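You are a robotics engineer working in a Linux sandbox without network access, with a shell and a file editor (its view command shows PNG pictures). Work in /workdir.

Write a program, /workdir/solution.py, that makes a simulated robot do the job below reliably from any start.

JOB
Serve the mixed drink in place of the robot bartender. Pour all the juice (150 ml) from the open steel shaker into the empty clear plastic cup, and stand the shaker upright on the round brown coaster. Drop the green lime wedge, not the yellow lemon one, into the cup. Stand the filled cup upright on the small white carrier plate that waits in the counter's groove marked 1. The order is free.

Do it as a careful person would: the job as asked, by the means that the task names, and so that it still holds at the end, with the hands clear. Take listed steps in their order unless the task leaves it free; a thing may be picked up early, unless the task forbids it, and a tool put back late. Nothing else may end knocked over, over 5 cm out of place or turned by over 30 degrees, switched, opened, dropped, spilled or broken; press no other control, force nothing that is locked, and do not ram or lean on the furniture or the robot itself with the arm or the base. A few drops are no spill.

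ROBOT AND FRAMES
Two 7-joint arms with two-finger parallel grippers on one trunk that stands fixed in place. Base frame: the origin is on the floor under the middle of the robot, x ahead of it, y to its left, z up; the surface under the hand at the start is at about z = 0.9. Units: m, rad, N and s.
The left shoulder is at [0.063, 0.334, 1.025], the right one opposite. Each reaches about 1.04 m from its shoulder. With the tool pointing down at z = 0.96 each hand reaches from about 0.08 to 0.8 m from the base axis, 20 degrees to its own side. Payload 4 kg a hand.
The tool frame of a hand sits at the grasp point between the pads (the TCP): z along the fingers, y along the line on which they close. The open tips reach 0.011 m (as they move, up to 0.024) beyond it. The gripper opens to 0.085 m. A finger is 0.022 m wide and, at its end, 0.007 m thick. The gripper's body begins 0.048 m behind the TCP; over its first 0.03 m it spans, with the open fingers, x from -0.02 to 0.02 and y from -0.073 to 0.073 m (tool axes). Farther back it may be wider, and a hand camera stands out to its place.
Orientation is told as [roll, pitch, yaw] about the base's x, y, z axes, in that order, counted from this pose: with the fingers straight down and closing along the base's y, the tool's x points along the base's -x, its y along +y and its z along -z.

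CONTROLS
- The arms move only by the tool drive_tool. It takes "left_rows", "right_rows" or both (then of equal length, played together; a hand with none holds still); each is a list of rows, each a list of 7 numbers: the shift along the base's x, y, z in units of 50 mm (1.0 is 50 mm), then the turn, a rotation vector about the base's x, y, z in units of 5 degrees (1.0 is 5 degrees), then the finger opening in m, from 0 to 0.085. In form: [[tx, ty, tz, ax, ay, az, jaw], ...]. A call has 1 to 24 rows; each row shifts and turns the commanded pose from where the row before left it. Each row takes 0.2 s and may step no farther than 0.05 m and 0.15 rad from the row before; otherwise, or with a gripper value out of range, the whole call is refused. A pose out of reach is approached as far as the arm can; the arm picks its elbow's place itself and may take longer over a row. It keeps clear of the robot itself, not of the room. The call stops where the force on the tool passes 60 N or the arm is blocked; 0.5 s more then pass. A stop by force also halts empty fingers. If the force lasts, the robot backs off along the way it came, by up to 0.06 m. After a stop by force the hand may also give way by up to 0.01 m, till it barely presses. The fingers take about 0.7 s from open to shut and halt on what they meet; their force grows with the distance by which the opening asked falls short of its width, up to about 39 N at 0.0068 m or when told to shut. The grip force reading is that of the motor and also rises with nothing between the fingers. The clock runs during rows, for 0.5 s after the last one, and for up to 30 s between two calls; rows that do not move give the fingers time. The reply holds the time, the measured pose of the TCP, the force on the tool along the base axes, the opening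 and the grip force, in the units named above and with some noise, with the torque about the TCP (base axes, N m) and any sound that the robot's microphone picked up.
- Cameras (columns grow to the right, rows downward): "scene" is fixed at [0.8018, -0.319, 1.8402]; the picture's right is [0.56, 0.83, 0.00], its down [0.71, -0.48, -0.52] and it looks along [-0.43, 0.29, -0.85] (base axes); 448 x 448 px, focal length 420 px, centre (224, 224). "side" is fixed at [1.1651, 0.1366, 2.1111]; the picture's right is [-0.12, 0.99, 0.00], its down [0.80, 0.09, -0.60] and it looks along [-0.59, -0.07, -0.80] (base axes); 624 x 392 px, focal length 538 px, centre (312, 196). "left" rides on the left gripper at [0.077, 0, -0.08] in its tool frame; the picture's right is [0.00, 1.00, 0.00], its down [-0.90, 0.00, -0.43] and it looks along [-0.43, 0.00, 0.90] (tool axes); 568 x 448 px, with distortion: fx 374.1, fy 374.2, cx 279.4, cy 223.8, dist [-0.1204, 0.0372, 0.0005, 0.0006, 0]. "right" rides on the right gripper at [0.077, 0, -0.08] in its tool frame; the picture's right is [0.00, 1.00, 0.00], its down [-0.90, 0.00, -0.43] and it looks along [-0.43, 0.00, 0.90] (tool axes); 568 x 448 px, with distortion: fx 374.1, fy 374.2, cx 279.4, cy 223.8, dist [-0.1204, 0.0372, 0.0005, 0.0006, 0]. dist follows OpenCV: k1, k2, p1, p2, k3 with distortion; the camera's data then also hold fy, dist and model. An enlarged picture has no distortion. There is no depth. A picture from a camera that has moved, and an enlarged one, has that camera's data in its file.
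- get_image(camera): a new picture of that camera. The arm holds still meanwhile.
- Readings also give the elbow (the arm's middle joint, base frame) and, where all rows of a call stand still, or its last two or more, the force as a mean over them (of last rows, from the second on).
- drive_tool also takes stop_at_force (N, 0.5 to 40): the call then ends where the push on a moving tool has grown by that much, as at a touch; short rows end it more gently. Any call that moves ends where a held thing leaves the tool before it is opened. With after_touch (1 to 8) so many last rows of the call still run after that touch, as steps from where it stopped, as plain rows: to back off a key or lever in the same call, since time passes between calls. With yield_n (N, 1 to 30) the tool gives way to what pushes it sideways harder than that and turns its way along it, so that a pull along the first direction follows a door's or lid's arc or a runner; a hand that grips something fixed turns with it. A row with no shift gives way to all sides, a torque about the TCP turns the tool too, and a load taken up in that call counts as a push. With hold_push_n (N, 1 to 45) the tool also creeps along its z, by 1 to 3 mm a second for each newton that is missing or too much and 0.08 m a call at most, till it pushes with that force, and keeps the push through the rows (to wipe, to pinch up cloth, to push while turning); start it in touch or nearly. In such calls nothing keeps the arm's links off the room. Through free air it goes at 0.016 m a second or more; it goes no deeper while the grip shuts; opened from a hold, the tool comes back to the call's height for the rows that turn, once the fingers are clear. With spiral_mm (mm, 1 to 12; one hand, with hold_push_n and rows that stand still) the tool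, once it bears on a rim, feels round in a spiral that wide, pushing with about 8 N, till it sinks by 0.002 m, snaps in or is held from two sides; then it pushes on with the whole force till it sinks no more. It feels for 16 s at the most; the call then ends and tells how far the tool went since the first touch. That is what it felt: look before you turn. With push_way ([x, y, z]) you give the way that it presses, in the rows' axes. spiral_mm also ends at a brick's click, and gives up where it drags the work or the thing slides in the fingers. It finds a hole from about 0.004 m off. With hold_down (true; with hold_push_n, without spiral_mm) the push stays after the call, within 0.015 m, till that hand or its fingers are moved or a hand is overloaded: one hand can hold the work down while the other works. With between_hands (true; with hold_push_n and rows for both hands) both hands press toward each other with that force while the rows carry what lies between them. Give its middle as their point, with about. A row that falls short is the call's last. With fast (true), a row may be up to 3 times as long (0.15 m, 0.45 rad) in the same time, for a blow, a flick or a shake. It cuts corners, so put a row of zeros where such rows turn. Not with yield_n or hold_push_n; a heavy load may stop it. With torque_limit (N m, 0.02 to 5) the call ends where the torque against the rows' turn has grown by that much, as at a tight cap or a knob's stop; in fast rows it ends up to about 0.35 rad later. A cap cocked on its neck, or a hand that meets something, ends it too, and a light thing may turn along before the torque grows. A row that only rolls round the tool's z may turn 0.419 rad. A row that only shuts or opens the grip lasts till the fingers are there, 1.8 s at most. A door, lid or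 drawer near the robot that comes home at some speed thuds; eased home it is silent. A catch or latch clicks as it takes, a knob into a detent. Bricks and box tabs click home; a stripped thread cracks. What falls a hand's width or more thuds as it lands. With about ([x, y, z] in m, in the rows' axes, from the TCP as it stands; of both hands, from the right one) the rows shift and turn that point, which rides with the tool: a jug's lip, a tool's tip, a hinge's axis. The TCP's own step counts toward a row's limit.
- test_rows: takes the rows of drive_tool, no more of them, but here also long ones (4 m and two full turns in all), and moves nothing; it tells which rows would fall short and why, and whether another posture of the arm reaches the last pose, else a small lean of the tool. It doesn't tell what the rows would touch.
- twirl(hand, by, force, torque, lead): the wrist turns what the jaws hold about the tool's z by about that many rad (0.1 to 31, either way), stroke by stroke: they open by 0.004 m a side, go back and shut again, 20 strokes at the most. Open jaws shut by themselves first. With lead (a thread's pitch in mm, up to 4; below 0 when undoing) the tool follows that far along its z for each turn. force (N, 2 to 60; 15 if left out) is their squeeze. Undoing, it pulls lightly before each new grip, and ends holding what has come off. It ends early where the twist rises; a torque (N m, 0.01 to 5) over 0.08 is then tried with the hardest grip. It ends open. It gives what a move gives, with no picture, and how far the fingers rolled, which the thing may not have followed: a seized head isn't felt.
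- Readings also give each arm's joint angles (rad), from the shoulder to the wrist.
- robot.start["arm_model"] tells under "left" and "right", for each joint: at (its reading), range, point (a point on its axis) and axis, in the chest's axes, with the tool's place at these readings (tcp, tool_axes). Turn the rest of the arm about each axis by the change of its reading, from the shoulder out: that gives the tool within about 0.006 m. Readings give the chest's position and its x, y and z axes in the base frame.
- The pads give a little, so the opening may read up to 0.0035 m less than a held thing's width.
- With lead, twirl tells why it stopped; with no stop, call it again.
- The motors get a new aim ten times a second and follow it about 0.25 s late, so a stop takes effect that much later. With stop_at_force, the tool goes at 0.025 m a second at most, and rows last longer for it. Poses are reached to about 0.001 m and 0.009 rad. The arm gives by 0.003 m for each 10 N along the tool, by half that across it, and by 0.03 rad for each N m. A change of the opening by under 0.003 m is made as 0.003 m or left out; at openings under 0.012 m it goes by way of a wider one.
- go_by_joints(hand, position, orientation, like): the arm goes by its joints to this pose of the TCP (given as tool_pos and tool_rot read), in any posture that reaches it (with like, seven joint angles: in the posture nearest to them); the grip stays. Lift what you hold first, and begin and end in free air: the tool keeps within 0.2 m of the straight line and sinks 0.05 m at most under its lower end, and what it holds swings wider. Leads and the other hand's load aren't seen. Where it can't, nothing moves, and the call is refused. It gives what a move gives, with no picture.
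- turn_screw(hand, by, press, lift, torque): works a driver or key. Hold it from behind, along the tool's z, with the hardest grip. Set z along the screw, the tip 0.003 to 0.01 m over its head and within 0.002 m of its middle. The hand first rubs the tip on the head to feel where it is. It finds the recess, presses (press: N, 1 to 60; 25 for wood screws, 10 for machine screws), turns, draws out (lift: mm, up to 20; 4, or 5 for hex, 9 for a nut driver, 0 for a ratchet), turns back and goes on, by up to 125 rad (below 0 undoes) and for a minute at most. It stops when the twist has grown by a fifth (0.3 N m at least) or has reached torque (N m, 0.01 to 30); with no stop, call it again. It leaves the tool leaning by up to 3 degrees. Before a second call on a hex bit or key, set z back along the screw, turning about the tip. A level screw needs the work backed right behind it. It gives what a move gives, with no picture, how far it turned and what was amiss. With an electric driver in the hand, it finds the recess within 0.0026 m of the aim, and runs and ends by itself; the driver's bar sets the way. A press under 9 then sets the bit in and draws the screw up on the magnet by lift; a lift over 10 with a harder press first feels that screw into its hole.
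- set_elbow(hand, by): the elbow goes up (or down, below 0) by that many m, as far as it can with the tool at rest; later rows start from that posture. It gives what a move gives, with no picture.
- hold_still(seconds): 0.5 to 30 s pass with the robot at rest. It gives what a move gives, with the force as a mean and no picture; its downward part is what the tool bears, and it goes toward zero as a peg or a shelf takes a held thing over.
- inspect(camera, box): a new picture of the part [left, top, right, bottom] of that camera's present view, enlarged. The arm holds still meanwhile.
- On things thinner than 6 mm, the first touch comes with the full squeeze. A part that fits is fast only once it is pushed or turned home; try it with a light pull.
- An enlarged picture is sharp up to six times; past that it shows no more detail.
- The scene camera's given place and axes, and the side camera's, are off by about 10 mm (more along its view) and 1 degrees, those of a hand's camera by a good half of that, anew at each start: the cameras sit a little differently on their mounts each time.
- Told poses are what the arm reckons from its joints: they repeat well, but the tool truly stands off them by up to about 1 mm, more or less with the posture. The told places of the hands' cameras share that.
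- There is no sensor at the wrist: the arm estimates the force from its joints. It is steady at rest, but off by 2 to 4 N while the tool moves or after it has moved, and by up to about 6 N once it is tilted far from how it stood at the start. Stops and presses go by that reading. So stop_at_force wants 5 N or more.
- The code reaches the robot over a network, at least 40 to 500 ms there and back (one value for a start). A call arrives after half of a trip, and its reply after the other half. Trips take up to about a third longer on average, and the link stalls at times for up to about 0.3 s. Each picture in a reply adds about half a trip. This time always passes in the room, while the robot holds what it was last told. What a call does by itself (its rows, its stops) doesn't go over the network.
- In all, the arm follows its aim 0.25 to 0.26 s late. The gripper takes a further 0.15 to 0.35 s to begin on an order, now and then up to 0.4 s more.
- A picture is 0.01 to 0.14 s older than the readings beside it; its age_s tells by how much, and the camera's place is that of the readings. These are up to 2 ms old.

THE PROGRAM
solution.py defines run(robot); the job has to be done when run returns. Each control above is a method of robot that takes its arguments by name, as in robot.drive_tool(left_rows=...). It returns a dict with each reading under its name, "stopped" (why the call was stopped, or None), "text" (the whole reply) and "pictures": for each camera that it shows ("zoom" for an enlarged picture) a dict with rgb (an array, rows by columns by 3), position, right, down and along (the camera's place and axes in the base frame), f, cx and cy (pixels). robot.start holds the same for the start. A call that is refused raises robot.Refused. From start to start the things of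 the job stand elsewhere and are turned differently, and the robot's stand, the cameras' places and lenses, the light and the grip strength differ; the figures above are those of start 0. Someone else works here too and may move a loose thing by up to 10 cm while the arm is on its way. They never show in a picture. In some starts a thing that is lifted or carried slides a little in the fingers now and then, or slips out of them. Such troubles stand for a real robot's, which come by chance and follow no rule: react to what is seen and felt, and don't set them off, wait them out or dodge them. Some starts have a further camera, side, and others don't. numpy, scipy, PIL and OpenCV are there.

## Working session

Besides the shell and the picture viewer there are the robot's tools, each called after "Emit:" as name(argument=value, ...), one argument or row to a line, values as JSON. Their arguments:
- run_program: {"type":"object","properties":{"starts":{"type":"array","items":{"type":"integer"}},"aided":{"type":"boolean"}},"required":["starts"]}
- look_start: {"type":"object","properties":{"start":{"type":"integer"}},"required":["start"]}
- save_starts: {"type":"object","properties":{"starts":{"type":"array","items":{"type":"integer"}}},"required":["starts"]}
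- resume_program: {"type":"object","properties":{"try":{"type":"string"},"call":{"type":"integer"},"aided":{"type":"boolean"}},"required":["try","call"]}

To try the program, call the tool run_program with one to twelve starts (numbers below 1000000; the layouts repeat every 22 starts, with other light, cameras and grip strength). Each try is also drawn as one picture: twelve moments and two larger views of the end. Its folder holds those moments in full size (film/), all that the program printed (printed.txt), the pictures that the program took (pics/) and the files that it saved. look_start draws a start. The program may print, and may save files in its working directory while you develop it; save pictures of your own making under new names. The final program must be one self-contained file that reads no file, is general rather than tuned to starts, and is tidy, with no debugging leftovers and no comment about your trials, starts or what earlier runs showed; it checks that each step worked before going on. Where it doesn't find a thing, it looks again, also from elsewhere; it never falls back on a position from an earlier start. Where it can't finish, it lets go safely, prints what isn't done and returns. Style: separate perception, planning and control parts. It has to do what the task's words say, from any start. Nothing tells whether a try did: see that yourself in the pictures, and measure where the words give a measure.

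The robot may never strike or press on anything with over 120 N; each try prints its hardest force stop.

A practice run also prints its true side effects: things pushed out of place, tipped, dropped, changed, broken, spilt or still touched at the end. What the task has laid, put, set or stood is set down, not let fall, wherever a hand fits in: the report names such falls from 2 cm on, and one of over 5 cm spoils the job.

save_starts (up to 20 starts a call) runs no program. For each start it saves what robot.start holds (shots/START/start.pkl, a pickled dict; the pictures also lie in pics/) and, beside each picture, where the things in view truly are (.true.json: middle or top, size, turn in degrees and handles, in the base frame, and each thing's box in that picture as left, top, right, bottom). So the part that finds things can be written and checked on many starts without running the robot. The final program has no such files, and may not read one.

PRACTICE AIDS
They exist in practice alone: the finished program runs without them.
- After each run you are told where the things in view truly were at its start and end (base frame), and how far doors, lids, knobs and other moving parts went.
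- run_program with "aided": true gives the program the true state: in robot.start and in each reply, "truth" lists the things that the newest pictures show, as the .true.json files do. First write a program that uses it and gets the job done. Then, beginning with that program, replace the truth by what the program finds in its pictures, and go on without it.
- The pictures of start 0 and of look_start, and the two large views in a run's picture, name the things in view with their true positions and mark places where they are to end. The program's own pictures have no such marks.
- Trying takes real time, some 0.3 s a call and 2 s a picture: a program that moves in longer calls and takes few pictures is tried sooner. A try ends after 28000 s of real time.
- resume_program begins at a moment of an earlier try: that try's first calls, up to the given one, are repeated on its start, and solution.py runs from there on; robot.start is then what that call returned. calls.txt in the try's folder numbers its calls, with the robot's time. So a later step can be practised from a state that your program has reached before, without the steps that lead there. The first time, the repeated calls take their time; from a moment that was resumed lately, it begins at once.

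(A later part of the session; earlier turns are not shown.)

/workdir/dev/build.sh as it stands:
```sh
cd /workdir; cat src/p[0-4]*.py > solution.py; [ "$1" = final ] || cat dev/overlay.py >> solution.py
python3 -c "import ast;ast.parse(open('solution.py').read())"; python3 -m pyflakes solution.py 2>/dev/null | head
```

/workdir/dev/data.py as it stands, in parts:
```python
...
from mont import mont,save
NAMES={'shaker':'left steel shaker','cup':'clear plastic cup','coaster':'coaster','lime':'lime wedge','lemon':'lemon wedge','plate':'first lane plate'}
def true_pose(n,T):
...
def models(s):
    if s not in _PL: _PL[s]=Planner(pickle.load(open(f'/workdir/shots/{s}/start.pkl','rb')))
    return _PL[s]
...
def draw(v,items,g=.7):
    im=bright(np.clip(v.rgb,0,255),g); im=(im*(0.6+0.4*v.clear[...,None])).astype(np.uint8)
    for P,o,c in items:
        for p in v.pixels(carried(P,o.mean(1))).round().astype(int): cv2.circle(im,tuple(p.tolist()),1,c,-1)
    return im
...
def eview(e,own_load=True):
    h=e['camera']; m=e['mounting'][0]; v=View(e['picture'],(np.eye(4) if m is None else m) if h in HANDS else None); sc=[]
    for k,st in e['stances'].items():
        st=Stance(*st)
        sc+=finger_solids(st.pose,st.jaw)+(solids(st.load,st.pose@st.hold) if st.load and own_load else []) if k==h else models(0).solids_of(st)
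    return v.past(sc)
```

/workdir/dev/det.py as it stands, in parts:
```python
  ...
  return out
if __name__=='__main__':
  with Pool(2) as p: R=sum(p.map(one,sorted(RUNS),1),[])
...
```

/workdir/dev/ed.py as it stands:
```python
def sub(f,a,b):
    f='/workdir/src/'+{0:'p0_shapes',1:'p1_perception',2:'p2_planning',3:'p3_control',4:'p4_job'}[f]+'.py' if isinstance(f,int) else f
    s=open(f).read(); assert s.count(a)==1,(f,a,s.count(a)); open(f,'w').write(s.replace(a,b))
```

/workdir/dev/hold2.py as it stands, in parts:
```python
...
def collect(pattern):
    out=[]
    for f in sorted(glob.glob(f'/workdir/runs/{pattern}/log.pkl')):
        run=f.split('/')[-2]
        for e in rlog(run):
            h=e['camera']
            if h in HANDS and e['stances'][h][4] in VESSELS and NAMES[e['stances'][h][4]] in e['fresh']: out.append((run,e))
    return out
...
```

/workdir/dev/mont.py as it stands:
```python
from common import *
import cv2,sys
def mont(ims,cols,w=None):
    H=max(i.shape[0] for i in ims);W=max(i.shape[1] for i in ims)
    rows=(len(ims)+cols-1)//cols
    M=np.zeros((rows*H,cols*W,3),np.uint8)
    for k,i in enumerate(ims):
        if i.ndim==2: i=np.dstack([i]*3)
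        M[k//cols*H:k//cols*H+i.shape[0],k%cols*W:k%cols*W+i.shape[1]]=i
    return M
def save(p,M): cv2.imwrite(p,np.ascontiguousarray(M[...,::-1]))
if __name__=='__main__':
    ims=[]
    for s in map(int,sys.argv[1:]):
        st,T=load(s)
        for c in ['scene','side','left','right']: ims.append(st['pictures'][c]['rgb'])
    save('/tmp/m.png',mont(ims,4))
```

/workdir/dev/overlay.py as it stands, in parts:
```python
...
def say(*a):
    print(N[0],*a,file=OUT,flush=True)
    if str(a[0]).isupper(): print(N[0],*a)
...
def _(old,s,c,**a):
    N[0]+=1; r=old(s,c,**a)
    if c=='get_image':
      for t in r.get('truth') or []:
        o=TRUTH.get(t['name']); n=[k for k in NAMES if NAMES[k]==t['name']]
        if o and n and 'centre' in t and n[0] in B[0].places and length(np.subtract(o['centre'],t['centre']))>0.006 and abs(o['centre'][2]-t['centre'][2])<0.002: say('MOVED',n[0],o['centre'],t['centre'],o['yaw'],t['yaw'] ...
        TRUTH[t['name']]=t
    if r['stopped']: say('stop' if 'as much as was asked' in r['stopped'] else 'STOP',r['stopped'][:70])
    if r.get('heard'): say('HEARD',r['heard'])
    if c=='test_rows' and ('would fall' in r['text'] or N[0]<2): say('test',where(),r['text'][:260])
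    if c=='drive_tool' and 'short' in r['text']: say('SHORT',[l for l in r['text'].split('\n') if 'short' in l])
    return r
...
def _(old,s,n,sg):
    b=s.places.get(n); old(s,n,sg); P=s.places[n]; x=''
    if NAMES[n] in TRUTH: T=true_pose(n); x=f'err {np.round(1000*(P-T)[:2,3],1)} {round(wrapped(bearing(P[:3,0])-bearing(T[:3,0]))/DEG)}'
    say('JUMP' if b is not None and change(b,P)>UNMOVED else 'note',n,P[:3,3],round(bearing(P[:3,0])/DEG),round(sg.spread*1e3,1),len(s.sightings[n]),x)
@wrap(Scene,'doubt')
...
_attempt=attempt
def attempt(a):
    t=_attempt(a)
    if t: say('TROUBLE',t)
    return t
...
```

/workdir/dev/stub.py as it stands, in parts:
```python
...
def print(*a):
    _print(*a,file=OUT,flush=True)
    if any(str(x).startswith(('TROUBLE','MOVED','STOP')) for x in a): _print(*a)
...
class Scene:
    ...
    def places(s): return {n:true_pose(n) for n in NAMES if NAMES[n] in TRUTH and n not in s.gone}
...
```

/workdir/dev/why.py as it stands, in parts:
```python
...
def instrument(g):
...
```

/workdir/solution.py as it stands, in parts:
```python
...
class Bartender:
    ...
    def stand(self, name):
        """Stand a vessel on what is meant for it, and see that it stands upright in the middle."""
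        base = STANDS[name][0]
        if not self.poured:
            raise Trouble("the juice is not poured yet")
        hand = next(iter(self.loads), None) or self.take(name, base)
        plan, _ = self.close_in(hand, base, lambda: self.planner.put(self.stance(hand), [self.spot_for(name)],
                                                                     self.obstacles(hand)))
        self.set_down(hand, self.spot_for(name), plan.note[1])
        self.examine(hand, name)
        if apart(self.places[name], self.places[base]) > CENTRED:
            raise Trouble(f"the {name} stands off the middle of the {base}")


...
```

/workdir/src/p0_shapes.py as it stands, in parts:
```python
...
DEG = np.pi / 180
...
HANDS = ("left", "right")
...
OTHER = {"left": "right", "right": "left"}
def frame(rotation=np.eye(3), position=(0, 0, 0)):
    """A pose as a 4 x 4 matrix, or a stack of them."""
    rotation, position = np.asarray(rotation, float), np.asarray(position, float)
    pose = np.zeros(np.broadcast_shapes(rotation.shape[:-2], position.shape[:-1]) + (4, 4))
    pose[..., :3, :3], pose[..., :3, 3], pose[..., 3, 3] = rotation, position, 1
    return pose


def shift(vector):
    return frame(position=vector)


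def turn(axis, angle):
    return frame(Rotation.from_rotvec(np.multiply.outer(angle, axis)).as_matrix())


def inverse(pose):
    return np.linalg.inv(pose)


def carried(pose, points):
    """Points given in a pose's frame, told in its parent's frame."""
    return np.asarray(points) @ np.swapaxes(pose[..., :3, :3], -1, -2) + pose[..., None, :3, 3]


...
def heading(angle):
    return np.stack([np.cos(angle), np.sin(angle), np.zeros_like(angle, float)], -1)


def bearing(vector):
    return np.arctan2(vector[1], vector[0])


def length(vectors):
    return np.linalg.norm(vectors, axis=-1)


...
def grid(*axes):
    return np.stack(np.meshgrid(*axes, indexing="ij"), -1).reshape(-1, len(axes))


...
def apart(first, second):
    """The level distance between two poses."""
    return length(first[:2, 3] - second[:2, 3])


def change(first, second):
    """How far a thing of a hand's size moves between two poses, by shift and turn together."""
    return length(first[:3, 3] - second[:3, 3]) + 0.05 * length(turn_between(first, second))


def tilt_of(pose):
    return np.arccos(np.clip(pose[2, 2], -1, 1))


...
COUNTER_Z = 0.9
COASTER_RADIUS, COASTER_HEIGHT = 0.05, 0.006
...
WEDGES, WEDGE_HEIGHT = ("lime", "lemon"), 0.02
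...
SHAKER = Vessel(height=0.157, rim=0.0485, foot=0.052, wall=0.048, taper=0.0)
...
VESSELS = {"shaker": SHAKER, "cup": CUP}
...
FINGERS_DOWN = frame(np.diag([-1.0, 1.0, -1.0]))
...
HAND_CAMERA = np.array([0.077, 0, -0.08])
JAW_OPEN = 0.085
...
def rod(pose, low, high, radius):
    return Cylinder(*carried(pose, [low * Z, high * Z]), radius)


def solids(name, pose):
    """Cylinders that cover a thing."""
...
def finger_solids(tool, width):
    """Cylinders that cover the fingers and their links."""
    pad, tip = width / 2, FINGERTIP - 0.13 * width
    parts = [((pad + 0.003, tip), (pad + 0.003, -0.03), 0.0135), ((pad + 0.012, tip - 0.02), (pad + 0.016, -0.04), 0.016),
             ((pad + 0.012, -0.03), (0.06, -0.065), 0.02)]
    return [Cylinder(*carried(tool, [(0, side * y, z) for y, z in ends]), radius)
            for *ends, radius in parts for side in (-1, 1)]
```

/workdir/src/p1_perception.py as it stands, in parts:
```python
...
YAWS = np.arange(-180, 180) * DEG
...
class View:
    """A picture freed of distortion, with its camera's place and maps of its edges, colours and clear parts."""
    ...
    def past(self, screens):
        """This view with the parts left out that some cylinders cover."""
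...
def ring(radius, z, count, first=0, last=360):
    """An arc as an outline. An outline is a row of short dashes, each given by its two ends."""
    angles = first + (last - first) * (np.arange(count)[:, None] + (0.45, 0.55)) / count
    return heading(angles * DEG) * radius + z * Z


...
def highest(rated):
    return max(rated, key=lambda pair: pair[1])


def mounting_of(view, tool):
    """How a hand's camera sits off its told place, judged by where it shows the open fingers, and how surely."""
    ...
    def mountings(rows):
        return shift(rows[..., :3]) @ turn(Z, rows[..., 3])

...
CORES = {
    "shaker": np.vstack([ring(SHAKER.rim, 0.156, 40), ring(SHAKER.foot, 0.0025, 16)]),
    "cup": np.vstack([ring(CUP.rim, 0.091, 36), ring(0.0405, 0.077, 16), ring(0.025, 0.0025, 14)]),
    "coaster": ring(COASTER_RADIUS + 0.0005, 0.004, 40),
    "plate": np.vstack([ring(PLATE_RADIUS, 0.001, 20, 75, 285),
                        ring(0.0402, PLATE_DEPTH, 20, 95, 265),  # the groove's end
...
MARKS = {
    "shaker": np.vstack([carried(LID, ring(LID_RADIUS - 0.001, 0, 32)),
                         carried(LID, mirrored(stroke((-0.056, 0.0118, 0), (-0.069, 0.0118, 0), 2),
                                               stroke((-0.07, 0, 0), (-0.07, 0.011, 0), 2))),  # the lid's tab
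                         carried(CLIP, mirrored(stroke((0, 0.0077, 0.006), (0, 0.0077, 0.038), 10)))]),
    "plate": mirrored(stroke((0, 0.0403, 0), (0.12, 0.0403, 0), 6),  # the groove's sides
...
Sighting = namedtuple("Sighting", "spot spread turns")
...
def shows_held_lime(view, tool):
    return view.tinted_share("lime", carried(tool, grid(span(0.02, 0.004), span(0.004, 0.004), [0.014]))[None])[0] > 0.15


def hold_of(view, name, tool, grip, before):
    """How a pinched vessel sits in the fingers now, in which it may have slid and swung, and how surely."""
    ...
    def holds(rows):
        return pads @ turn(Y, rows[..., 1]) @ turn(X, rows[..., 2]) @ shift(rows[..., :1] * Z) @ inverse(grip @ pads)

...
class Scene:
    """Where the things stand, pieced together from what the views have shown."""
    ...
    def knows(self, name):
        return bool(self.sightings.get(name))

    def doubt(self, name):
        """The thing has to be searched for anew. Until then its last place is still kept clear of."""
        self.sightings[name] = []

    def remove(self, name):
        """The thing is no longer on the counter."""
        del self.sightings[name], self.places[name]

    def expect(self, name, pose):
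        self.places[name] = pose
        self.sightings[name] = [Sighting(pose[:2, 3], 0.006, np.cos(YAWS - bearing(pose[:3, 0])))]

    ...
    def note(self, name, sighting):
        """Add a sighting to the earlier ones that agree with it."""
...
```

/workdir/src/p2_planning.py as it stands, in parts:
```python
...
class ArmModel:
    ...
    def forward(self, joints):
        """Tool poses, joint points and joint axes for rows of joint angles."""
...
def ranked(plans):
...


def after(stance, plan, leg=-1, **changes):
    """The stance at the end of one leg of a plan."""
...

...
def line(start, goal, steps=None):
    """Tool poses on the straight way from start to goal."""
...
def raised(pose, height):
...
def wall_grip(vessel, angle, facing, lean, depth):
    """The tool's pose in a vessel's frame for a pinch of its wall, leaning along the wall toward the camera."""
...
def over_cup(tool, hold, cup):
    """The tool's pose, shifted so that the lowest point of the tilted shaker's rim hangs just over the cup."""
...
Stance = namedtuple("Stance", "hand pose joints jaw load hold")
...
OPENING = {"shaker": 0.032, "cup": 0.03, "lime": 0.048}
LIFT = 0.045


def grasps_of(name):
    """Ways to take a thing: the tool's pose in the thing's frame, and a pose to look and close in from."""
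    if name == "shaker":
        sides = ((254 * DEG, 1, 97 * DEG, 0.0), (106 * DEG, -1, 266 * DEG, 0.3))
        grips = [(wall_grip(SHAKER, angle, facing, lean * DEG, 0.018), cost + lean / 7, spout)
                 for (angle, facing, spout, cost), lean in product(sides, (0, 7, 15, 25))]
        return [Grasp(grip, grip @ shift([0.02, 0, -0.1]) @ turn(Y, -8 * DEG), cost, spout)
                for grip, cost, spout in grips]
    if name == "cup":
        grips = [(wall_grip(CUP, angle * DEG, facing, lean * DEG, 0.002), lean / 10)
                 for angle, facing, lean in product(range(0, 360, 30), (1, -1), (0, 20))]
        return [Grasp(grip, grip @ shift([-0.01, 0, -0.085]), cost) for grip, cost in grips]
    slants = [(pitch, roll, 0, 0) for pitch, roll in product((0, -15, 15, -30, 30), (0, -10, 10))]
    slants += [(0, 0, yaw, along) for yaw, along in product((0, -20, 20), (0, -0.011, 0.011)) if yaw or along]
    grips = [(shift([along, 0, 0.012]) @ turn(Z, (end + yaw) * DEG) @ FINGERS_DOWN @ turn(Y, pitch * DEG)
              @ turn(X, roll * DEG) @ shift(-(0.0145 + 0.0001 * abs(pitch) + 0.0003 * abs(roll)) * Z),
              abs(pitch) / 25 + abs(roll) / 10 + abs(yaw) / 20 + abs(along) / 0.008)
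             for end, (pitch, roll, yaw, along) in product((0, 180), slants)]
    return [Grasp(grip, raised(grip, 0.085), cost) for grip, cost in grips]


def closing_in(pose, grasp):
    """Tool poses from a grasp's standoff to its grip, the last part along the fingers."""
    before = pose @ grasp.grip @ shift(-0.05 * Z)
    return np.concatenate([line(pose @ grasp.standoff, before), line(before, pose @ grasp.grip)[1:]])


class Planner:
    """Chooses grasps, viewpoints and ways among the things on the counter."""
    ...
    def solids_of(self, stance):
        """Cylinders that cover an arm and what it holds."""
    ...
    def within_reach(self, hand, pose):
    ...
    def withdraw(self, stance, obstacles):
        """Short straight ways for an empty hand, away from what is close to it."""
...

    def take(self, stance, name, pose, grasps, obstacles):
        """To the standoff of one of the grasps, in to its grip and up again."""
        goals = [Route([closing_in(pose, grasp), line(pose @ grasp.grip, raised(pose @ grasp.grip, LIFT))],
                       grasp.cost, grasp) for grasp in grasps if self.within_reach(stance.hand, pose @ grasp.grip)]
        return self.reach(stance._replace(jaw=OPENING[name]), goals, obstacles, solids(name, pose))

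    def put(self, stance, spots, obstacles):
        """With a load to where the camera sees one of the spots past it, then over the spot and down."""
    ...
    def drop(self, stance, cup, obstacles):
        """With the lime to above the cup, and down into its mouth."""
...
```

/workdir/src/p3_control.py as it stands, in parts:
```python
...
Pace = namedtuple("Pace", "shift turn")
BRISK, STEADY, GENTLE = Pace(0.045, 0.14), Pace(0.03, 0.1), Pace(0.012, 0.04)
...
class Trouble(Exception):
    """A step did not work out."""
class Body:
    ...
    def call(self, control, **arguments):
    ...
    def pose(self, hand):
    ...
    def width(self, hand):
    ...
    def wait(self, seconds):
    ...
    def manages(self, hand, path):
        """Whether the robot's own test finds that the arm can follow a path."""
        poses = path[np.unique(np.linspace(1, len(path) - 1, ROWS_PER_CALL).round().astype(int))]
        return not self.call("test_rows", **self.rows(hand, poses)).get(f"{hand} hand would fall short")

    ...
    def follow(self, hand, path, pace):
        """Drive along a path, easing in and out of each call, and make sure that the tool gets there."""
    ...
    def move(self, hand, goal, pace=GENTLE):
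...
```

```bash
cd /workdir/dev; tail -22 ../runs/005_start2/printed.txt | grep -v right_ | cut -c1-200; python3 - <<'E'
from hold2 import *
E=collect('01[56]_*'); ims=[]
for run,e in E:
    st=Stance(*e['stances'][e['camera']])
    if st.load=='shaker':
        v=eview(e,False); h,q=hold_of(v,'shaker',st.pose,e['grips'][e['camera']],st.hold)
        if q<0.42: print(run,e['n'],e['tag'],round(q,2)); ims.append(draw(v,[(st.pose@h,np.vstack([ring(.0495,.1565,48),ring(.052,.002,24)]),(0,255,0))]))
save('/tmp/m.png',cv2.resize(mont(ims[:6],3),None,fx=.7,fy=.7,interpolation=cv2.INTER_AREA))
E
```

```text
left t 53.6 err [ 0.7 -0.4  0.5] [-0.0788 -0.0796  0.0109] F [3.3, -2.1, 2.1] [-0.46, 0.18, 0.48] w 0.0851 0.0 q [-0.319, 0.318, -0.71, 2.023, -1.103, -1.684, 0.899] []
left t 59.0 err [ 0.3  3.7 -0.7] [ 0.6965 -2.0022  0.7101] F [2.0, 0.1, 0.5] [-0.02, 0.19, -0.14] w 0.0851 0.2 q [0.003, 0.386, -0.145, 0.679, -3.061, -2.047, 3.033] []
left t 60.4 err [ -1.7 252.7  -3.2] [-0.6417 -1.9907 55.124 ] F [0.6, 0.2, 0.7] [0.04, 0.11, 0.0] w 0.0851 0.1 q [0.037, 0.408, -0.332, 0.668, -2.976, -2.049, 3.058] []
time_s: 80.9
left_tool_pos: [0.4002, 0.3998, 1.2599]
left_tool_rot: [-0.002, -0.002, -1.503]
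left_force: [0.8, 0.0, -0.2]
left_moment: [-0.01, 0.09, -0.13]
left_width: 0.0851
left_gripper_force: 0.0
left_joint angles: [-0.506, 0.168, -0.403, 0.995, 0.07, 1.995, -1.503]
left_elbow: [0.1159, 0.368, 1.4399]
chest position: [0.0002, -0.0001, 1.0248]
chest axes: [[1.0, 0.0, 0.0], [0.0, 1.0, 0.0], [0.0, 0.0, 1.0]]
015_start16 82 pour 0.15
016_start1 87 pour 0.36
```

View /tmp/m.png

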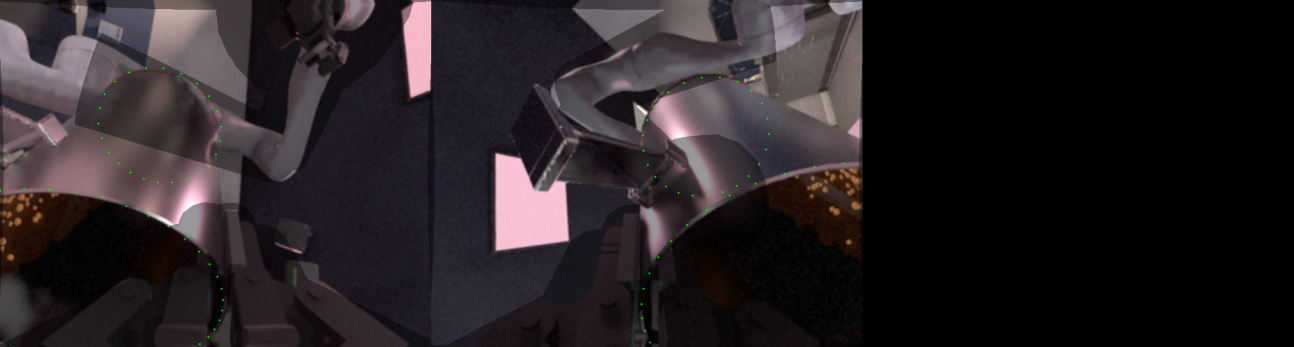

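```bash
cd /workdir/dev; python3 - <<'E'
from ed import sub
# planning
sub(2,"""wall_grip(SHAKER, angle, facing, lean * DEG, 0.018)""","""wall_grip(SHAKER, angle, facing, lean * DEG, 0.028)""")
sub(2,"""shift(-(0.0145 + 0.0001 * abs(pitch) + 0.0003 * abs(roll)) * Z),
              abs(pitch) / 25 + abs(roll) / 10""","""shift(-(0.011 + 0.00017 * abs(pitch) + 0.0003 * abs(roll)) * Z),
              abs(pitch) / 25 + abs(roll) / 4""")
sub(2,"""    costs, history = np.array([route.cost for route in routes]) + 2 * strain + 0.1 * travel, np.array(history)
""","""    twist, history = np.abs(postures[:, 2]), np.array(history)
    costs = np.array([route.cost for route in routes]) + 2 * strain + 0.1 * travel + 0.5 * twist
""")
sub(2,"""LIFT = 0.045
""","""LIFT = 0.045
EASY_POSTURE = np.array([-0.42, 0.0, 0.52, 1.28, 0.0, 1.6])
""")
sub(2,'''    def look(self, stance, points''','''    def untwist(self, stance):
        """The easy posture for an arm at rest and its tool's pose, if the arm has twisted far out of it."""
        if np.abs(stance.joints[:6] - EASY_POSTURE).max() < 0.7:
            return None
        joints = np.r_[EASY_POSTURE, np.clip(stance.joints[6], -2, 2)]
        return self.models[stance.hand].forward(joints[None])[0][0], joints

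    def look(self, stance, points''')
sub(3,'''    def feel(self''','''    def assume(self, hand, pose, joints):
        """Go by the joints to a posture, given with its tool's pose."""
        orientation = Rotation.from_matrix((pose @ FINGERS_DOWN)[:3, :3]).as_euler("xyz")
        self.call("go_by_joints", hand=hand, position=pose[:3, 3].tolist(), orientation=orientation.tolist(),
                  like=joints.tolist())
        self.aim[hand] = self.pose(hand)

    def feel(self''')
sub(3,'''class Body:''','''def attempt(action, *arguments):
    """Do something. Tells the trouble that stopped it, if any."""
    try:
        action(*arguments)
    except Trouble as trouble:
        return trouble
    return None


class Body:''')
E
cat > /workdir/src/p4_job.py <<'E'


# ======================================================================================================
# The job
# ======================================================================================================

Load = namedtuple("Load", "name grasp hold origin")
SURVEYS = [{"left": [(0.45, 0.12), (0.48, 0.42)], "right": [(0.45, -0.06), (0.42, -0.28)]},
           {"left": [(0.66, 0.42), (0.64, 0.16), (0.3, 0.2), (0.3, 0.48)],
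            "right": [(0.64, -0.1), (0.3, -0.04), (0.34, -0.3)]}]
# The height on each thing that a near look aims at, and from how far.
VIEWING = {"shaker": (0.15, 0.32), "cup": (0.05, 0.28), "coaster": (0.01, 0.27), "plate": (0.02, 0.27),
           "lime": (0.02, 0.27)}
STANDS = {"shaker": ("coaster", COASTER_HEIGHT), "cup": ("plate", 0.0)}
SAFE_SLIDE = {"shaker": 0.02, "cup": 0.01}
POURING_PACES = [Pace(0.01, rate) for rate in (0.02, 0.008, 0.006, 0.007, 0.016)]
UNMOVED, CENTRED = 0.016, 0.009


class Bartender:
    """Does the steps of the job, each with its checks."""

    def __init__(self, robot):
        self.body, self.planner, self.scene = Body(robot), Planner(robot.start), Scene()
        self.places = self.scene.places
        self.fixed_cameras = [camera for camera in ("scene", "side") if camera in robot.start["pictures"]]
        self.mountings = dict.fromkeys(HANDS, (np.eye(4), 0.7))
        self.loads = {}
        self.resting = set()
        self.poured = False

    # ---- Moving about

    def stance(self, hand):
        body, load = self.body, self.loads.get(hand)
        return Stance(hand, body.aim[hand], body.joints(hand), body.width(hand), load and load.name, load and load.hold)

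    def things(self, *but):
        return [solid for name, pose in self.places.items() if name not in but for solid in solids(name, pose)]

    def obstacles(self, hand, *but):
        return self.things(*but) + self.planner.solids_of(self.stance(OTHER[hand]))

    def travel(self, hand, plans):
        """Go along the first leg of the best plan that the arm manages, and tell which it was, if any."""
        for plan in plans[:10]:
            if self.body.manages(hand, np.concatenate(plan.legs)):
                self.resting.discard(hand)
                self.body.follow(hand, plan.legs[0], STEADY if hand in self.loads else BRISK)
                return plan
        return None

    def rest(self, hand):
        """Bring an arm to rest at its own side. Tells whether it has moved for that."""
        if hand in self.resting or not self.travel(hand, self.planner.rest(self.stance(hand), self.obstacles(hand))):
            return False
        self.resting.add(hand)
        posture = self.planner.untwist(self.stance(hand))
        if posture and hand not in self.loads:
            attempt(self.body.assume, hand, *posture)
        return True

    def find_way(self, hand, planning):
        """With the other arm at rest, travel as planned from where this arm is, or else from its own rest."""
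        self.rest(OTHER[hand])
        return self.travel(hand, planning()) or self.rest(hand) and self.travel(hand, planning())

    # ---- Looking

    def view(self, camera):
        """A new view, less what the robot and its loads cover. It also tells how that hand's load sits."""
        body, picture = self.body, self.body.picture(camera)
        screens = [solid for hand in HANDS if hand != camera for solid in self.planner.solids_of(self.stance(hand))]
        if camera not in HANDS:
            return View(picture).past(screens)
        tool, load = body.pose(camera), self.loads.get(camera)
        if self.mountings[camera][1] < 1.1 and body.width(camera) > JAW_OPEN - 0.001:
            self.mountings[camera] = highest([self.mountings[camera], mounting_of(View(picture), tool)])
        view = View(picture, self.mountings[camera][0])
        if load and load.name == "lime" and not shows_held_lime(view, tool):
            raise Trouble("the lime is not between the fingers")
        view = view.past(finger_solids(tool, body.width(camera)))
        if load and load.name in VESSELS:
            hold, quality = hold_of(view, load.name, tool, load.grasp.grip, load.hold)
            if quality > 0.28:
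                load = self.loads[camera] = load._replace(hold=hold)
        return view.past(screens + (solids(load.name, tool @ load.hold) if load else []))

    def look(self, hand):
        """Bring the scene up to date from where the hand is. Tells which things were seen."""
        return self.scene.track(self.view(hand))

    def survey(self, *wanted):
        """Look over the counter from more and more places, until the wanted things are found."""
        for spots in SURVEYS:
            if all(map(self.scene.knows, wanted)):
                return
            views = []
            for hand in HANDS:
                for spot in spots[hand] * (hand not in self.loads):
                    self.body.jaw[hand] = JAW_OPEN
                    if self.find_way(hand, lambda: self.planner.look(self.stance(hand), np.array([(*spot, COUNTER_Z)]),
                                                                     [0.46], [90, 78, 66], self.obstacles(hand))):
                        views.append(self.view(hand))
            self.rest("right")
            for group in filter(None, (views, [self.view(camera) for camera in self.fixed_cameras])):
                self.scene.search(group)
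            for view in views:
                self.scene.track(view)
        if not all(map(self.scene.knows, wanted)):
            raise Trouble("not found: " + ", ".join(name for name in wanted if not self.scene.knows(name)))

    def examine(self, hand, name, looks=1):
        """Look at a thing from near, until so many views from different sides agree. Gives the last of them."""
        shunned, agreeing = [], 0
        for _ in range(looks + 4):
            self.survey(name)
            (height, distance), before = VIEWING[name], self.places[name]
            if not self.find_way(hand, lambda: self.planner.look(
                    self.stance(hand), carried(before, ring(0.04, height, 6)[:, 0]), [distance], [58, 72],
                    self.obstacles(hand), self.obstacles(hand, name, *WEDGES), shunned)):
                break
            shunned.append(self.body.aim[hand])
            view = self.view(hand)
            if name in self.scene.track(view):
                agreeing = agreeing + 1 if change(before, self.places[name]) < UNMOVED else 0
            elif len(shunned) > 1:
                self.scene.doubt(name)
            if agreeing == looks:
                return view
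        raise Trouble(f"the {hand} hand gets no good look at the {name}")

    def watch(self, hand, name, plan):
        """Look at a thing with the free hand, from clear of the other arm's plan. Tells whether it was seen."""
        planner, busy, shunned = self.planner, self.stance(OTHER[hand]), []
        swept = [solid for leg in range(1, len(plan.legs)) for solid in planner.solids_of(after(busy, plan, leg))]
        for _ in range(2):
            plans = planner.look(self.stance(hand), carried(self.places[name], CORES[name][::5, 0]), [0.3, 0.42],
                                 [32, 44], self.obstacles(hand) + swept, self.obstacles(hand, name), shunned)
            if self.travel(hand, plans) and name in self.look(hand):
                return True
            shunned.append(self.body.aim[hand])
        return False

    def close_in(self, hand, name, planning):
        """Go to where a plan closes in on a thing and look again; start over if something has moved meanwhile.

        Gives the plan, and the small shift by which the last look corrects it.
        """
        confirmed = False
        for _ in range(6):
            before, load = dict(self.places), self.loads.get(hand)
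            plan = self.find_way(hand, planning)
            if not plan:
                raise Trouble(f"the {hand} arm has no clear way to the {name}")
            seen = name in self.look(hand) or load and self.watch(OTHER[hand], name, plan)
            if not seen and not confirmed:
                self.scene.doubt(name)
                self.survey(name)
                confirmed = change(before[name], self.places[name]) < UNMOVED
            elif all(change(pose, self.places[thing]) < UNMOVED for thing, pose in before.items()):
                if not load or change(load.hold, self.loads[hand].hold) < UNMOVED:
                    return plan, shift(self.places[name][:3, 3] - before[name][:3, 3])
            if name == "shaker":
                self.examine(hand, name)
        raise Trouble(f"the {name} does not stay in its place")

    # ---- Taking and putting

    def check_hold(self, hand):
        """Make sure that the load is still in the fingers, and deep enough."""
        self.view(hand)
        load = self.loads[hand]
        if not self.body.holds(hand):
            raise Trouble(f"the {load.name} has left the fingers")
        if load.name in VESSELS and (load.hold @ load.grasp.grip)[2, 3] > SAFE_SLIDE[load.name]:
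            raise Trouble(f"the {load.name} has slid too far in the fingers")

    def pick(self, hand, name):
        body = self.body
        body.jaw[hand] = OPENING[name]
        grasp = self.close_in(hand, name, lambda: self.plan_taking(hand, name))[0].note
        origin = self.places[name]
        grip = origin @ grasp.grip
        body.move(hand, grip @ shift(-DRAW * Z))
        if body.feel(hand, grip, 12, step=0.004) and change(body.pose(hand), grip) > 0.006:
            self.back_off(hand)
            raise Trouble(f"the fingers met something on their way to the {name}")
        body.grip(hand, 0.0)
        if not body.holds(hand) or body.width(hand) > (0.034 if name == "lime" else 0.012):
            self.back_off(hand)
            raise Trouble(f"the fingers did not close on the {name}")
        self.loads[hand] = Load(name, grasp, inverse(grasp.grip), origin)
        self.scene.remove(name)
        body.move(hand, raised(grip, LIFT))
        self.check_hold(hand)

    def set_down(self, hand, spot, yaw):
        """From above a spot, lower the load upright until it stands, correct it if it stands amiss, and let go."""
        body, goal = self.body, shift(spot) @ turn(Z, yaw)
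        body.move(hand, raised(goal, 0.035) @ inverse(self.loads[hand].hold), STEADY)
        for _ in range(4):
            self.view(hand)
            down = goal @ inverse(self.loads[hand].hold)
            body.move(hand, raised(down, 0.02))
            touched = body.feel(hand, raised(down, -0.01), 6)
            self.view(hand)
            stands = body.pose(hand) @ self.loads[hand].hold
            landed = touched and stands[2, 3] < goal[2, 3] + 0.006
            if landed and apart(stands, goal) < 0.005 and tilt_of(stands) < 4 * DEG:
                break
        if not landed:
            body.move(hand, raised(body.aim[hand], LIFT))
            raise Trouble(f"the {self.loads[hand].name} does not come to stand")
        self.scene.expect(self.loads.pop(hand).name, goal)
        self.back_off(hand)

    def back_off(self, hand):
        """Open the fingers and draw them off what is between them."""
        body = self.body
        body.grip(hand, max(body.jaw[hand], body.width(hand) + 0.012, 0.028))
        body.move(hand, body.aim[hand] @ shift(-DRAW * Z))
        self.travel(hand, self.planner.withdraw(self.stance(hand), self.obstacles(hand)))

    def spot_for(self, name):
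        base, height = STANDS[name]
        return self.places[base][:3, 3] + height * Z

    def plan_delivery(self, stance, arm=()):
        """Plans to bring a load to where it is to end, past the other arm. The lime never passes over the shaker."""
        if stance.load in VESSELS:
            return self.planner.put(stance, [self.spot_for(stance.load)], [*self.things(stance.load), *arm])
        over_shaker = rod(self.places["shaker"], 0, 0.3, 0.02)
        return self.planner.drop(stance, self.places["cup"], [*self.things("lime", "cup"), *arm, over_shaker])

    def plan_taking(self, hand, name):
        """Plans to take a thing, ranked by how well the grasp also serves for what follows."""
        stance, plans = self.stance(hand), []
        for take in self.planner.take(stance, name, self.places[name], self.things(name)):
            if len(plans) > 2 and ranked(plans)[0].cost < take.cost + 1.5 or len(plans) > 5:
                break
            loaded = after(stance, take, jaw=0.02 if name == "lime" else 0.006, load=name, hold=inverse(take.note.grip))
            if name == "shaker" and not self.poured:
                for pour in self.planner.pour(loaded, self.places["cup"], take.note.spout, self.things(name, "cup"))[:1]:
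                    onward = min((plan.cost for plan in self.plan_delivery(after(loaded, pour, 0))), default=8)
                    plans.append(take._replace(cost=take.cost + pour.cost + onward))
            else:
                plans += [take._replace(cost=take.cost + plan.cost) for plan in self.plan_delivery(loaded)[:1]]
        return ranked(plans)

    def best_hand(self, name):
        for _ in range(2):
            offers = [(plan.cost, hand) for hand in HANDS for plan in self.plan_taking(hand, name)]
            if offers:
                return min(offers)[1]
            for hand in HANDS:
                self.rest(hand)
        raise Trouble(f"neither hand can take the {name} from where it is")

    def take(self, name, *others):
        """Examine a thing and those that it is meant for, and take it. Tells with which hand."""
        self.survey(name, *others)
        hand = self.best_hand(name)
        for thing in others if name == "lime" else (*others, name):
            self.examine(hand, thing, 2 if thing in MARKS else 1)
        self.pick(hand, name)
        return hand

    def bring(self, hand, target):
        """Close in on a target with the load that is meant for it."""
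        return self.close_in(hand, target, lambda: self.plan_delivery(
            self.stance(hand), self.planner.solids_of(self.stance(OTHER[hand]))))

    def let_go(self):
        """After trouble: set down what is still held, where it came from or on another free spot."""
        for hand, load in list(self.loads.items()):
            if not self.body.holds(hand):
                self.scene.expect(self.loads.pop(hand).name, load.origin)
                self.scene.doubt(load.name)
                self.back_off(hand)
                continue
            free = [spot for spot in grid((0.4, 0.5, 0.6), (-0.1, 0.05, 0.2, 0.35), [COUNTER_Z])
                    if all(length(spot - pose[:3, 3]) > 0.12 for pose in self.places.values())]
            for spots in ([load.origin[:3, 3]], free):
                plan = self.find_way(hand, lambda: self.planner.put(self.stance(hand), spots, self.obstacles(hand)))
                if plan:
                    self.set_down(hand, *plan.note)
                    break
            else:
                raise Trouble(f"there is no place to set the {load.name} down")

    # ---- The steps

    def lime_is_in(self):
        return apart(self.places["lime"], self.places["cup"]) < 0.03

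    def add_lime(self):
        body = self.body
        self.survey("lime", "cup", "shaker")
        if not self.lime_is_in():
            hand = self.take("lime", "cup")
            plan, correction = self.bring(hand, "cup")
            way_in = correction @ np.concatenate(plan.legs[1:])
            body.follow(hand, way_in, GENTLE)
            body.grip(hand, body.width(hand) + 0.014)
            self.scene.expect(self.loads.pop(hand).name, raised(self.places["cup"], 0.008))
            body.follow(hand, way_in[::-1], GENTLE)
            if "lime" not in self.look(hand) and not self.poured:  # Under juice it cannot be seen.
                self.examine(hand, "lime")
            if not self.lime_is_in():
                raise Trouble("the lime lies beside the cup")
        self.scene.remove("lime")

    def pour(self):
        body, hand = self.body, self.take("shaker", "cup", "coaster")
        plan, _ = self.close_in(hand, "cup", lambda: self.planner.pour(
            self.stance(hand), self.places["cup"], self.loads[hand].grasp.spout, self.obstacles(hand, "cup")))
        way = [body.aim[hand]]
        try:
            for stage, pace in zip([plan.legs[1][-2:], *plan.legs[2:]], [GENTLE, *POURING_PACES]):
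                poses = [over_cup(pose, self.loads[hand].hold, self.places["cup"]) for pose in stage[1:]]
                body.follow(hand, np.array([way[-1], *poses]), pace)
                way += poses
                self.view(hand)
            body.wait(3)
            drained = tilt_of(body.pose(hand) @ self.loads[hand].hold) > 97 * DEG
        finally:
            body.follow(hand, np.array([body.aim[hand], *way[::-1]]), Pace(0.02, 0.07))
        if not drained:
            raise Trouble("the shaker was not tilted far enough to drain")
        cameras = (OTHER[hand], *self.fixed_cameras)
        self.poured = (any(shows_juice(self.view(camera), self.places["cup"]) for camera in cameras)
                       or shows_juice(self.examine(OTHER[hand], "cup"), self.places["cup"]))
        if not self.poured:
            raise Trouble("no juice shows in the cup")

    def stand(self, name):
        """Stand a vessel on what is meant for it, and see that it stands upright in the middle."""
        base = STANDS[name][0]
        if not self.poured:
            raise Trouble("the juice is not poured yet")
        hand = next(iter(self.loads), None) or self.take(name, base)
        plan, _ = self.bring(hand, base)
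        self.set_down(hand, self.spot_for(name), plan.note[1])
        self.examine(hand, name)
        if apart(self.places[name], self.places[base]) > CENTRED:
            raise Trouble(f"the {name} stands off the middle of the {base}")


def run(robot):
    bartender = Bartender(robot)
    steps = {"drop the lime into the cup": bartender.add_lime,
             "pour the juice": bartender.pour,
             "stand the shaker on the coaster": lambda: bartender.stand("shaker"),
             "stand the cup on the carrier plate": lambda: bartender.stand("cup")}
    troubles = dict.fromkeys(steps, "not begun")
    # A step that fails twice waits for the next round, by when the other steps may have made room for it.
    for _, step, _ in product(range(3), steps, range(2)):
        if troubles[step]:
            troubles[step] = attempt(steps[step])
            if troubles[step] and all(attempt(bartender.let_go) for _ in range(3)):
                break
    for hand in HANDS:
        attempt(bartender.rest, hand)
    for step, trouble in troubles.items():
        if trouble:
            print(f"Not done: {step} ({trouble}).")
E
python3 - <<'E'
from ed import sub
sub(2,"LIFT = 0.045\n","LIFT, DRAW = 0.045, 0.06\n")
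sub(2,"before = pose @ grasp.grip @ shift(-0.05 * Z)","before = pose @ grasp.grip @ shift(-DRAW * Z)")
sub(2,"grip @ shift([0.02, 0, -0.1])","grip @ shift([0.02, 0, -0.11])")
sub(2,"def take(self, stance, name, pose, grasps, obstacles):","def take(self, stance, name, pose, obstacles):")
sub(2,"""                       grasp.cost, grasp) for grasp in grasps if self.within_reach(stance.hand, pose @ grasp.grip)]""","""                       grasp.cost, grasp)
                 for grasp in grasps_of(name) if self.within_reach(stance.hand, pose @ grasp.grip)]""")
sub('/workdir/dev/overlay.py',"def attempt(a):\n    t=_attempt(a)\n    if t:","def attempt(*a):\n    t=_attempt(*a)\n    if t and 'not poured yet' not in str(t):")
sub('/workdir/dev/overlay.py',"    if r.get('heard')","    if c=='go_by_joints': say('untwist',a['hand'],r[a['hand']+'_joint angles'],r['time_s'])\n    if r.get('heard')")
sub('/workdir/dev/overlay.py',"say('JUMP' if b is not None and change(b,P)>UNMOVED else 'note'","say(('JUMP' if apart(b,P)>0.025 else 'jump') if b is not None and change(b,P)>UNMOVED else 'note'")
sub('/workdir/dev/data.py',"m=e['mounting'][0];","m=(e['mounting'] or [None])[0];")
E
cat > mock.py <<'E'
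"""python3 mock.py FIRST LAST [jitter]: kinematic runs on perturbed layouts"""
import sys,os,glob,json,pickle,time,traceback,inspect,collections
os.environ['OMP_NUM_THREADS']=os.environ['OPENBLAS_NUM_THREADS']='1'
for f in sorted(glob.glob(os.environ.get('SRC','/workdir/src')+'/p[0-4]*.py')): exec(compile(open(f).read(),f,'exec'))
np.set_printoptions(precision=2,suppress=True,linewidth=200)
NAMES={'shaker':'left steel shaker','cup':'clear plastic cup','coaster':'coaster','lime':'lime wedge','lemon':'lemon wedge','plate':'first lane plate'}
RAD={'shaker':.07,'cup':.05,'coaster':.055,'lime':.03,'lemon':.03,'plate':.06}
def layout(s):
    T={}
    for k in (s,s+22):
      for f in glob.glob(f'/workdir/shots/{k}/pics/*.true.json'):
        d=json.load(open(f)); d=d if isinstance(d,list) else d.get('things') or d.get('truth')
        for t in d: T[t['name']]=t
    P={}
    for n,N in NAMES.items():
        if N not in T: continue
        t=T[N]
        P[n]=shift(t['top'])@turn(Z,-.13) if n=='plate' else shift([*t['centre'][:2],.9])@turn(Z,(0 if n in('cup','coaster') else t['yaw']+(90 if n=='shaker' else 0))*DEG)
    return P
def free(P,n,Q): return Q[0,3]>0.21+0.13*max(Q[1,3],0)-0.0 and Q[0,3]<0.72 and all(apart(Q,p)>RAD[n]+RAD[m]+.005 for m,p in P.items() if m!=n)
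class Fake:
    class Refused(Exception): pass
    def __init__(s,seed,jit):
        s.rng=rng=np.random.default_rng(seed); s.start=pickle.load(open(f'/workdir/shots/{seed%22}/start.pkl','rb')); s.P=P=layout(seed%22)
        s.mover=None
        if seed>=22:
            for n in P:
                for _ in range(50*(n!='plate')):
                    Q=shift([*rng.uniform(-jit,jit,2),0])@P[n]@turn(Z,rng.uniform(-3.14,3.14)*(n not in('cup','coaster')))
                    if free(P,n,Q): P[n]=Q; break
            s.mover=rng.choice(['shaker','cup','lime','coaster',None])
        s.P0=dict(P); pl=Planner(s.start); s.m=pl.models; s.q={h:np.array(s.start[h+'_joint angles']) for h in HANDS}
        s.T={h:s.m[h].forward(s.q[h][None])[0][0] for h in HANDS}; s.w={h:.085 for h in HANDS}; s.held={}; s.t=0; s.n=0; s.ev=[]
        s.start.update(s.reply())
    def reply(s,stopped=None):
        r={'stopped':stopped}; s.n+=1
        for h in HANDS:
            r.update({h+'_tool_pos':s.T[h][:3,3],h+'_tool_rot':Rotation.from_matrix((s.T[h]@FINGERS_DOWN)[:3,:3]).as_euler('xyz'),h+'_joint angles':s.q[h],h+'_width':s.w[h],h+'_gripper_force':20*(h in s.held)})
        return r
    def go(s,h,q,T,row):
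        G=frame(Rotation.from_rotvec(np.array(row[3:6])*5*DEG).as_matrix()@T[:3,:3],T[:3,3]+.05*np.array(row[:3]))
        for g in line(T,G)[1:]: q,_,miss=s.m[h].step(q[None],g[None]); q=q[0]
        return q,G,miss[0]>.004 or (q<s.m[h].low-.01).any() or (q>s.m[h].high+.01).any()
    def test_rows(s,**a):
        (k,rows),=a.items(); h=k[:-5]; q,T=s.q[h],s.T[h]; s.t+=.4
        for row in rows:
            q,T,bad=s.go(h,q,T,row)
            if bad: s.ev.append('test-short'); return {'stopped':None,h+' hand would fall short':1}
        return {'stopped':None}
    def drive_tool(s,stop_at_force=None,**a):
        (k,rows),=a.items(); h=k[:-5]; s.t+=.9
        assert len(rows)<=24
        for row in rows:
            assert length(np.array(row[:3]))<=1 and length(np.array(row[3:6]))*5*DEG<=.15
            q,T,bad=s.go(h,s.q[h],s.T[h],row); s.t+=.2
            if bad: s.ev.append(f'SHORT {where()} {q}'); return s.reply()
            s.q[h],s.T[h]=q,T
            if h in s.held:
                n,H,w=s.held[h]; s.P[n]=T@H
                floor=.9+(.006 if n=='shaker' and apart(s.P[n],s.P['coaster'])<.05 else -.014 if apart(s.P[n],s.P['plate'])<.02 else 0)
                if row[6]>w+.003:
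                    del s.held[h]; s.w[h]=row[6]; s.P[n]=shift([*s.P[n][:2,3],floor])@turn(Z,bearing(s.P[n][:3,0]))
                elif stop_at_force and s.P[n][2,3]<floor: return s.reply('force')
            else:
                s.w[h]=row[6]
                if row[6]==0:
                    n=min(('shaker','cup','lime'),key=lambda n:length(s.P[n][:3,3]+{'shaker':.13,'cup':.09,'lime':.02}[n]*Z-T[:3,3]))
                    s.w[h]=.021 if n=='lime' else .005; s.held[h]=(n,inverse(T)@s.P[n],s.w[h])
            n=s.mover
            if n and s.t>45 and n not in [x[0] for x in s.held.values()] and length(T[:3,3]-s.P[n][:3,3]-(n=='shaker')*.08*Z)<.3:
                s.mover=None
                for _ in range(30):
                    Q=shift(s.rng.uniform(.05,.1)*heading(s.rng.uniform(0,6.28)))@s.P[n]
                    if free(s.P,n,Q): s.P[n]=s.P0[n]=Q; break
        return s.reply()
    def go_by_joints(s,hand,position,orientation,like):
        s.q[hand]=np.array(like); s.T[hand]=s.m[hand].forward(s.q[hand][None])[0][0]; s.t+=8; s.ev.append('u'); return s.reply()
    def hold_still(s,seconds): s.t+=seconds; return s.reply()
def where(): return '/'.join(f.function for f in inspect.stack(0)[1:12] if f.function in vars(Bartender) and f.function not in('view','look','travel','find_way'))
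R=[None]
def sight(sc,n):
    r=R[0]; P=r.P[n]; sc.note(n,Sighting(P[:2,3]+r.rng.normal(0,.0015,2),.002,np.cos(YAWS-bearing(P[:3,0])-r.rng.normal(0,DEG))*(n not in('cup','coaster'))))
Bartender.view=lambda s,c:c
def search(sc,views):
    for n in sc.THINGS:
        if sc.sightings.get(n)==[] and n in R[0].P: sight(sc,n)
def track(sc,h):
    seen=set(); r=R[0]
    for n in filter(sc.knows,sc.THINGS):
        p=carried(inverse(r.T[h]),[r.P[n][:3,3]+{'shaker':.15,'cup':.08}.get(n,0)*Z])[0]-HAND_CAMERA; d=p@[-.43,0,.9]
        if 0<d<.55 and abs(p[1])<.85*d and abs(p@[-.9,0,-.43])<.62*d and not(n=='cup' and r.held.get(h,[0])[0]=='shaker'): sight(sc,n); seen.add(n)
    return seen
Scene.search,Scene.track=search,track
shows_juice=lambda *a:True
_t=Bartender.travel
def travel(s,h,plans):
    p=_t(s,h,plans)
    if not p: R[0].ev.append(f'noway {h} {where()}')
    elif p.cost>5 and 'examine' not in where() and 'watch' not in where(): R[0].ev.append(f'cost{p.cost:.0f} {h} {where()}')
    if os.environ.get('V'): print(h,where(),len(plans),p and round(p.cost,1),R[0].q[h],dict(WHY)); WHY.clear()
    return p
Bartender.travel=travel
_a=attempt
def attempt(*a):
    t=_a(*a)
    if t and 'not poured yet' not in str(t): R[0].ev.append(f'TROUBLE {t}')
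    return t
_d=Scene.doubt
Scene.doubt=lambda s,n:(R[0].ev.append(f'doubt {n} {where()}'),_d(s,n))
if os.environ.get('V'):
    import why; why.instrument(globals())
def one(seed):
    R[0]=r=Fake(seed,JIT); t0=time.time()
    try: run(r)
    except Exception: traceback.print_exc()
    ok=apart(r.P['shaker'],r.P['coaster'])<.01 and apart(r.P['cup'],r.P['plate'])<.01 and apart(r.P['lime'],r.P0['lime'])>.03
    ev=dict(collections.Counter(r.ev))
    print(seed,'ok' if ok else 'FAIL',round(r.t),f'cpu{time.time()-t0:.0f}',ev or '','' if set(ev)<={'u'} else {n:(*np.round(p[:2,3],2).tolist(),round(bearing(p[:3,0])/DEG)) for n,p in r.P0.items() if n!='plate'},flush=True)
JIT=float(os.environ.get('JIT',.04))
if __name__=='__main__':
    import multiprocessing as mp
    seeds=eval(sys.argv[1])
    if len(seeds)==1: one(seeds[0])
    else: mp.Pool(2).map(one,seeds,1)
E
time timeout 560 python3 mock.py "range(22)" 2>&1 | cut -c1-420
```

```text
1 ok 233 cpu18  
0 ok 236 cpu20  
2 ok 249 cpu21 {'u': 1} 
3 ok 255 cpu20 {'u': 3} 
4 ok 237 cpu24  
5 ok 250 cpu24 {'u': 1} 
6 ok 265 cpu19 {'u': 3} 
7 ok 248 cpu24 {'u': 1} 
8 ok 284 cpu26 {'u': 3, 'noway left close_in/pick/take/pour': 1} {'shaker': (0.22, 0.06, 18), 'cup': (0.24, -0.11, 0), 'coaster': (0.45, 0.22, 0), 'lime': (0.35, -0.03, -153), 'lemon': (0.41, 0.1, -90)}
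9 ok 256 cpu22 {'u': 2} 
11 ok 254 cpu20 {'u': 1} 
10 ok 246 cpu23 {'u': 1} 
12 ok 230 cpu16  
13 ok 246 cpu23 {'u': 1} 
14 ok 252 cpu22  
15 ok 228 cpu19  
16 ok 238 cpu18 {'u': 1} 
17 ok 242 cpu22 {'u': 1} 
18 ok 237 cpu19  
19 ok 230 cpu19  
20 ok 249 cpu15 {'u': 2} 
21 ok 261 cpu24  
real	3m58.815s
user	7m31.129s
sys	0m0.259s
```

```bash
cd /workdir; sh dev/build.sh; cd dev; rm -rf /tmp/s1; cp -r ../src /tmp/s1; SRC=/tmp/s1 nohup nice python3 mock.py "range(22,132)" > /tmp/mock1.txt 2>&1 &
```

```text
(no output)
```

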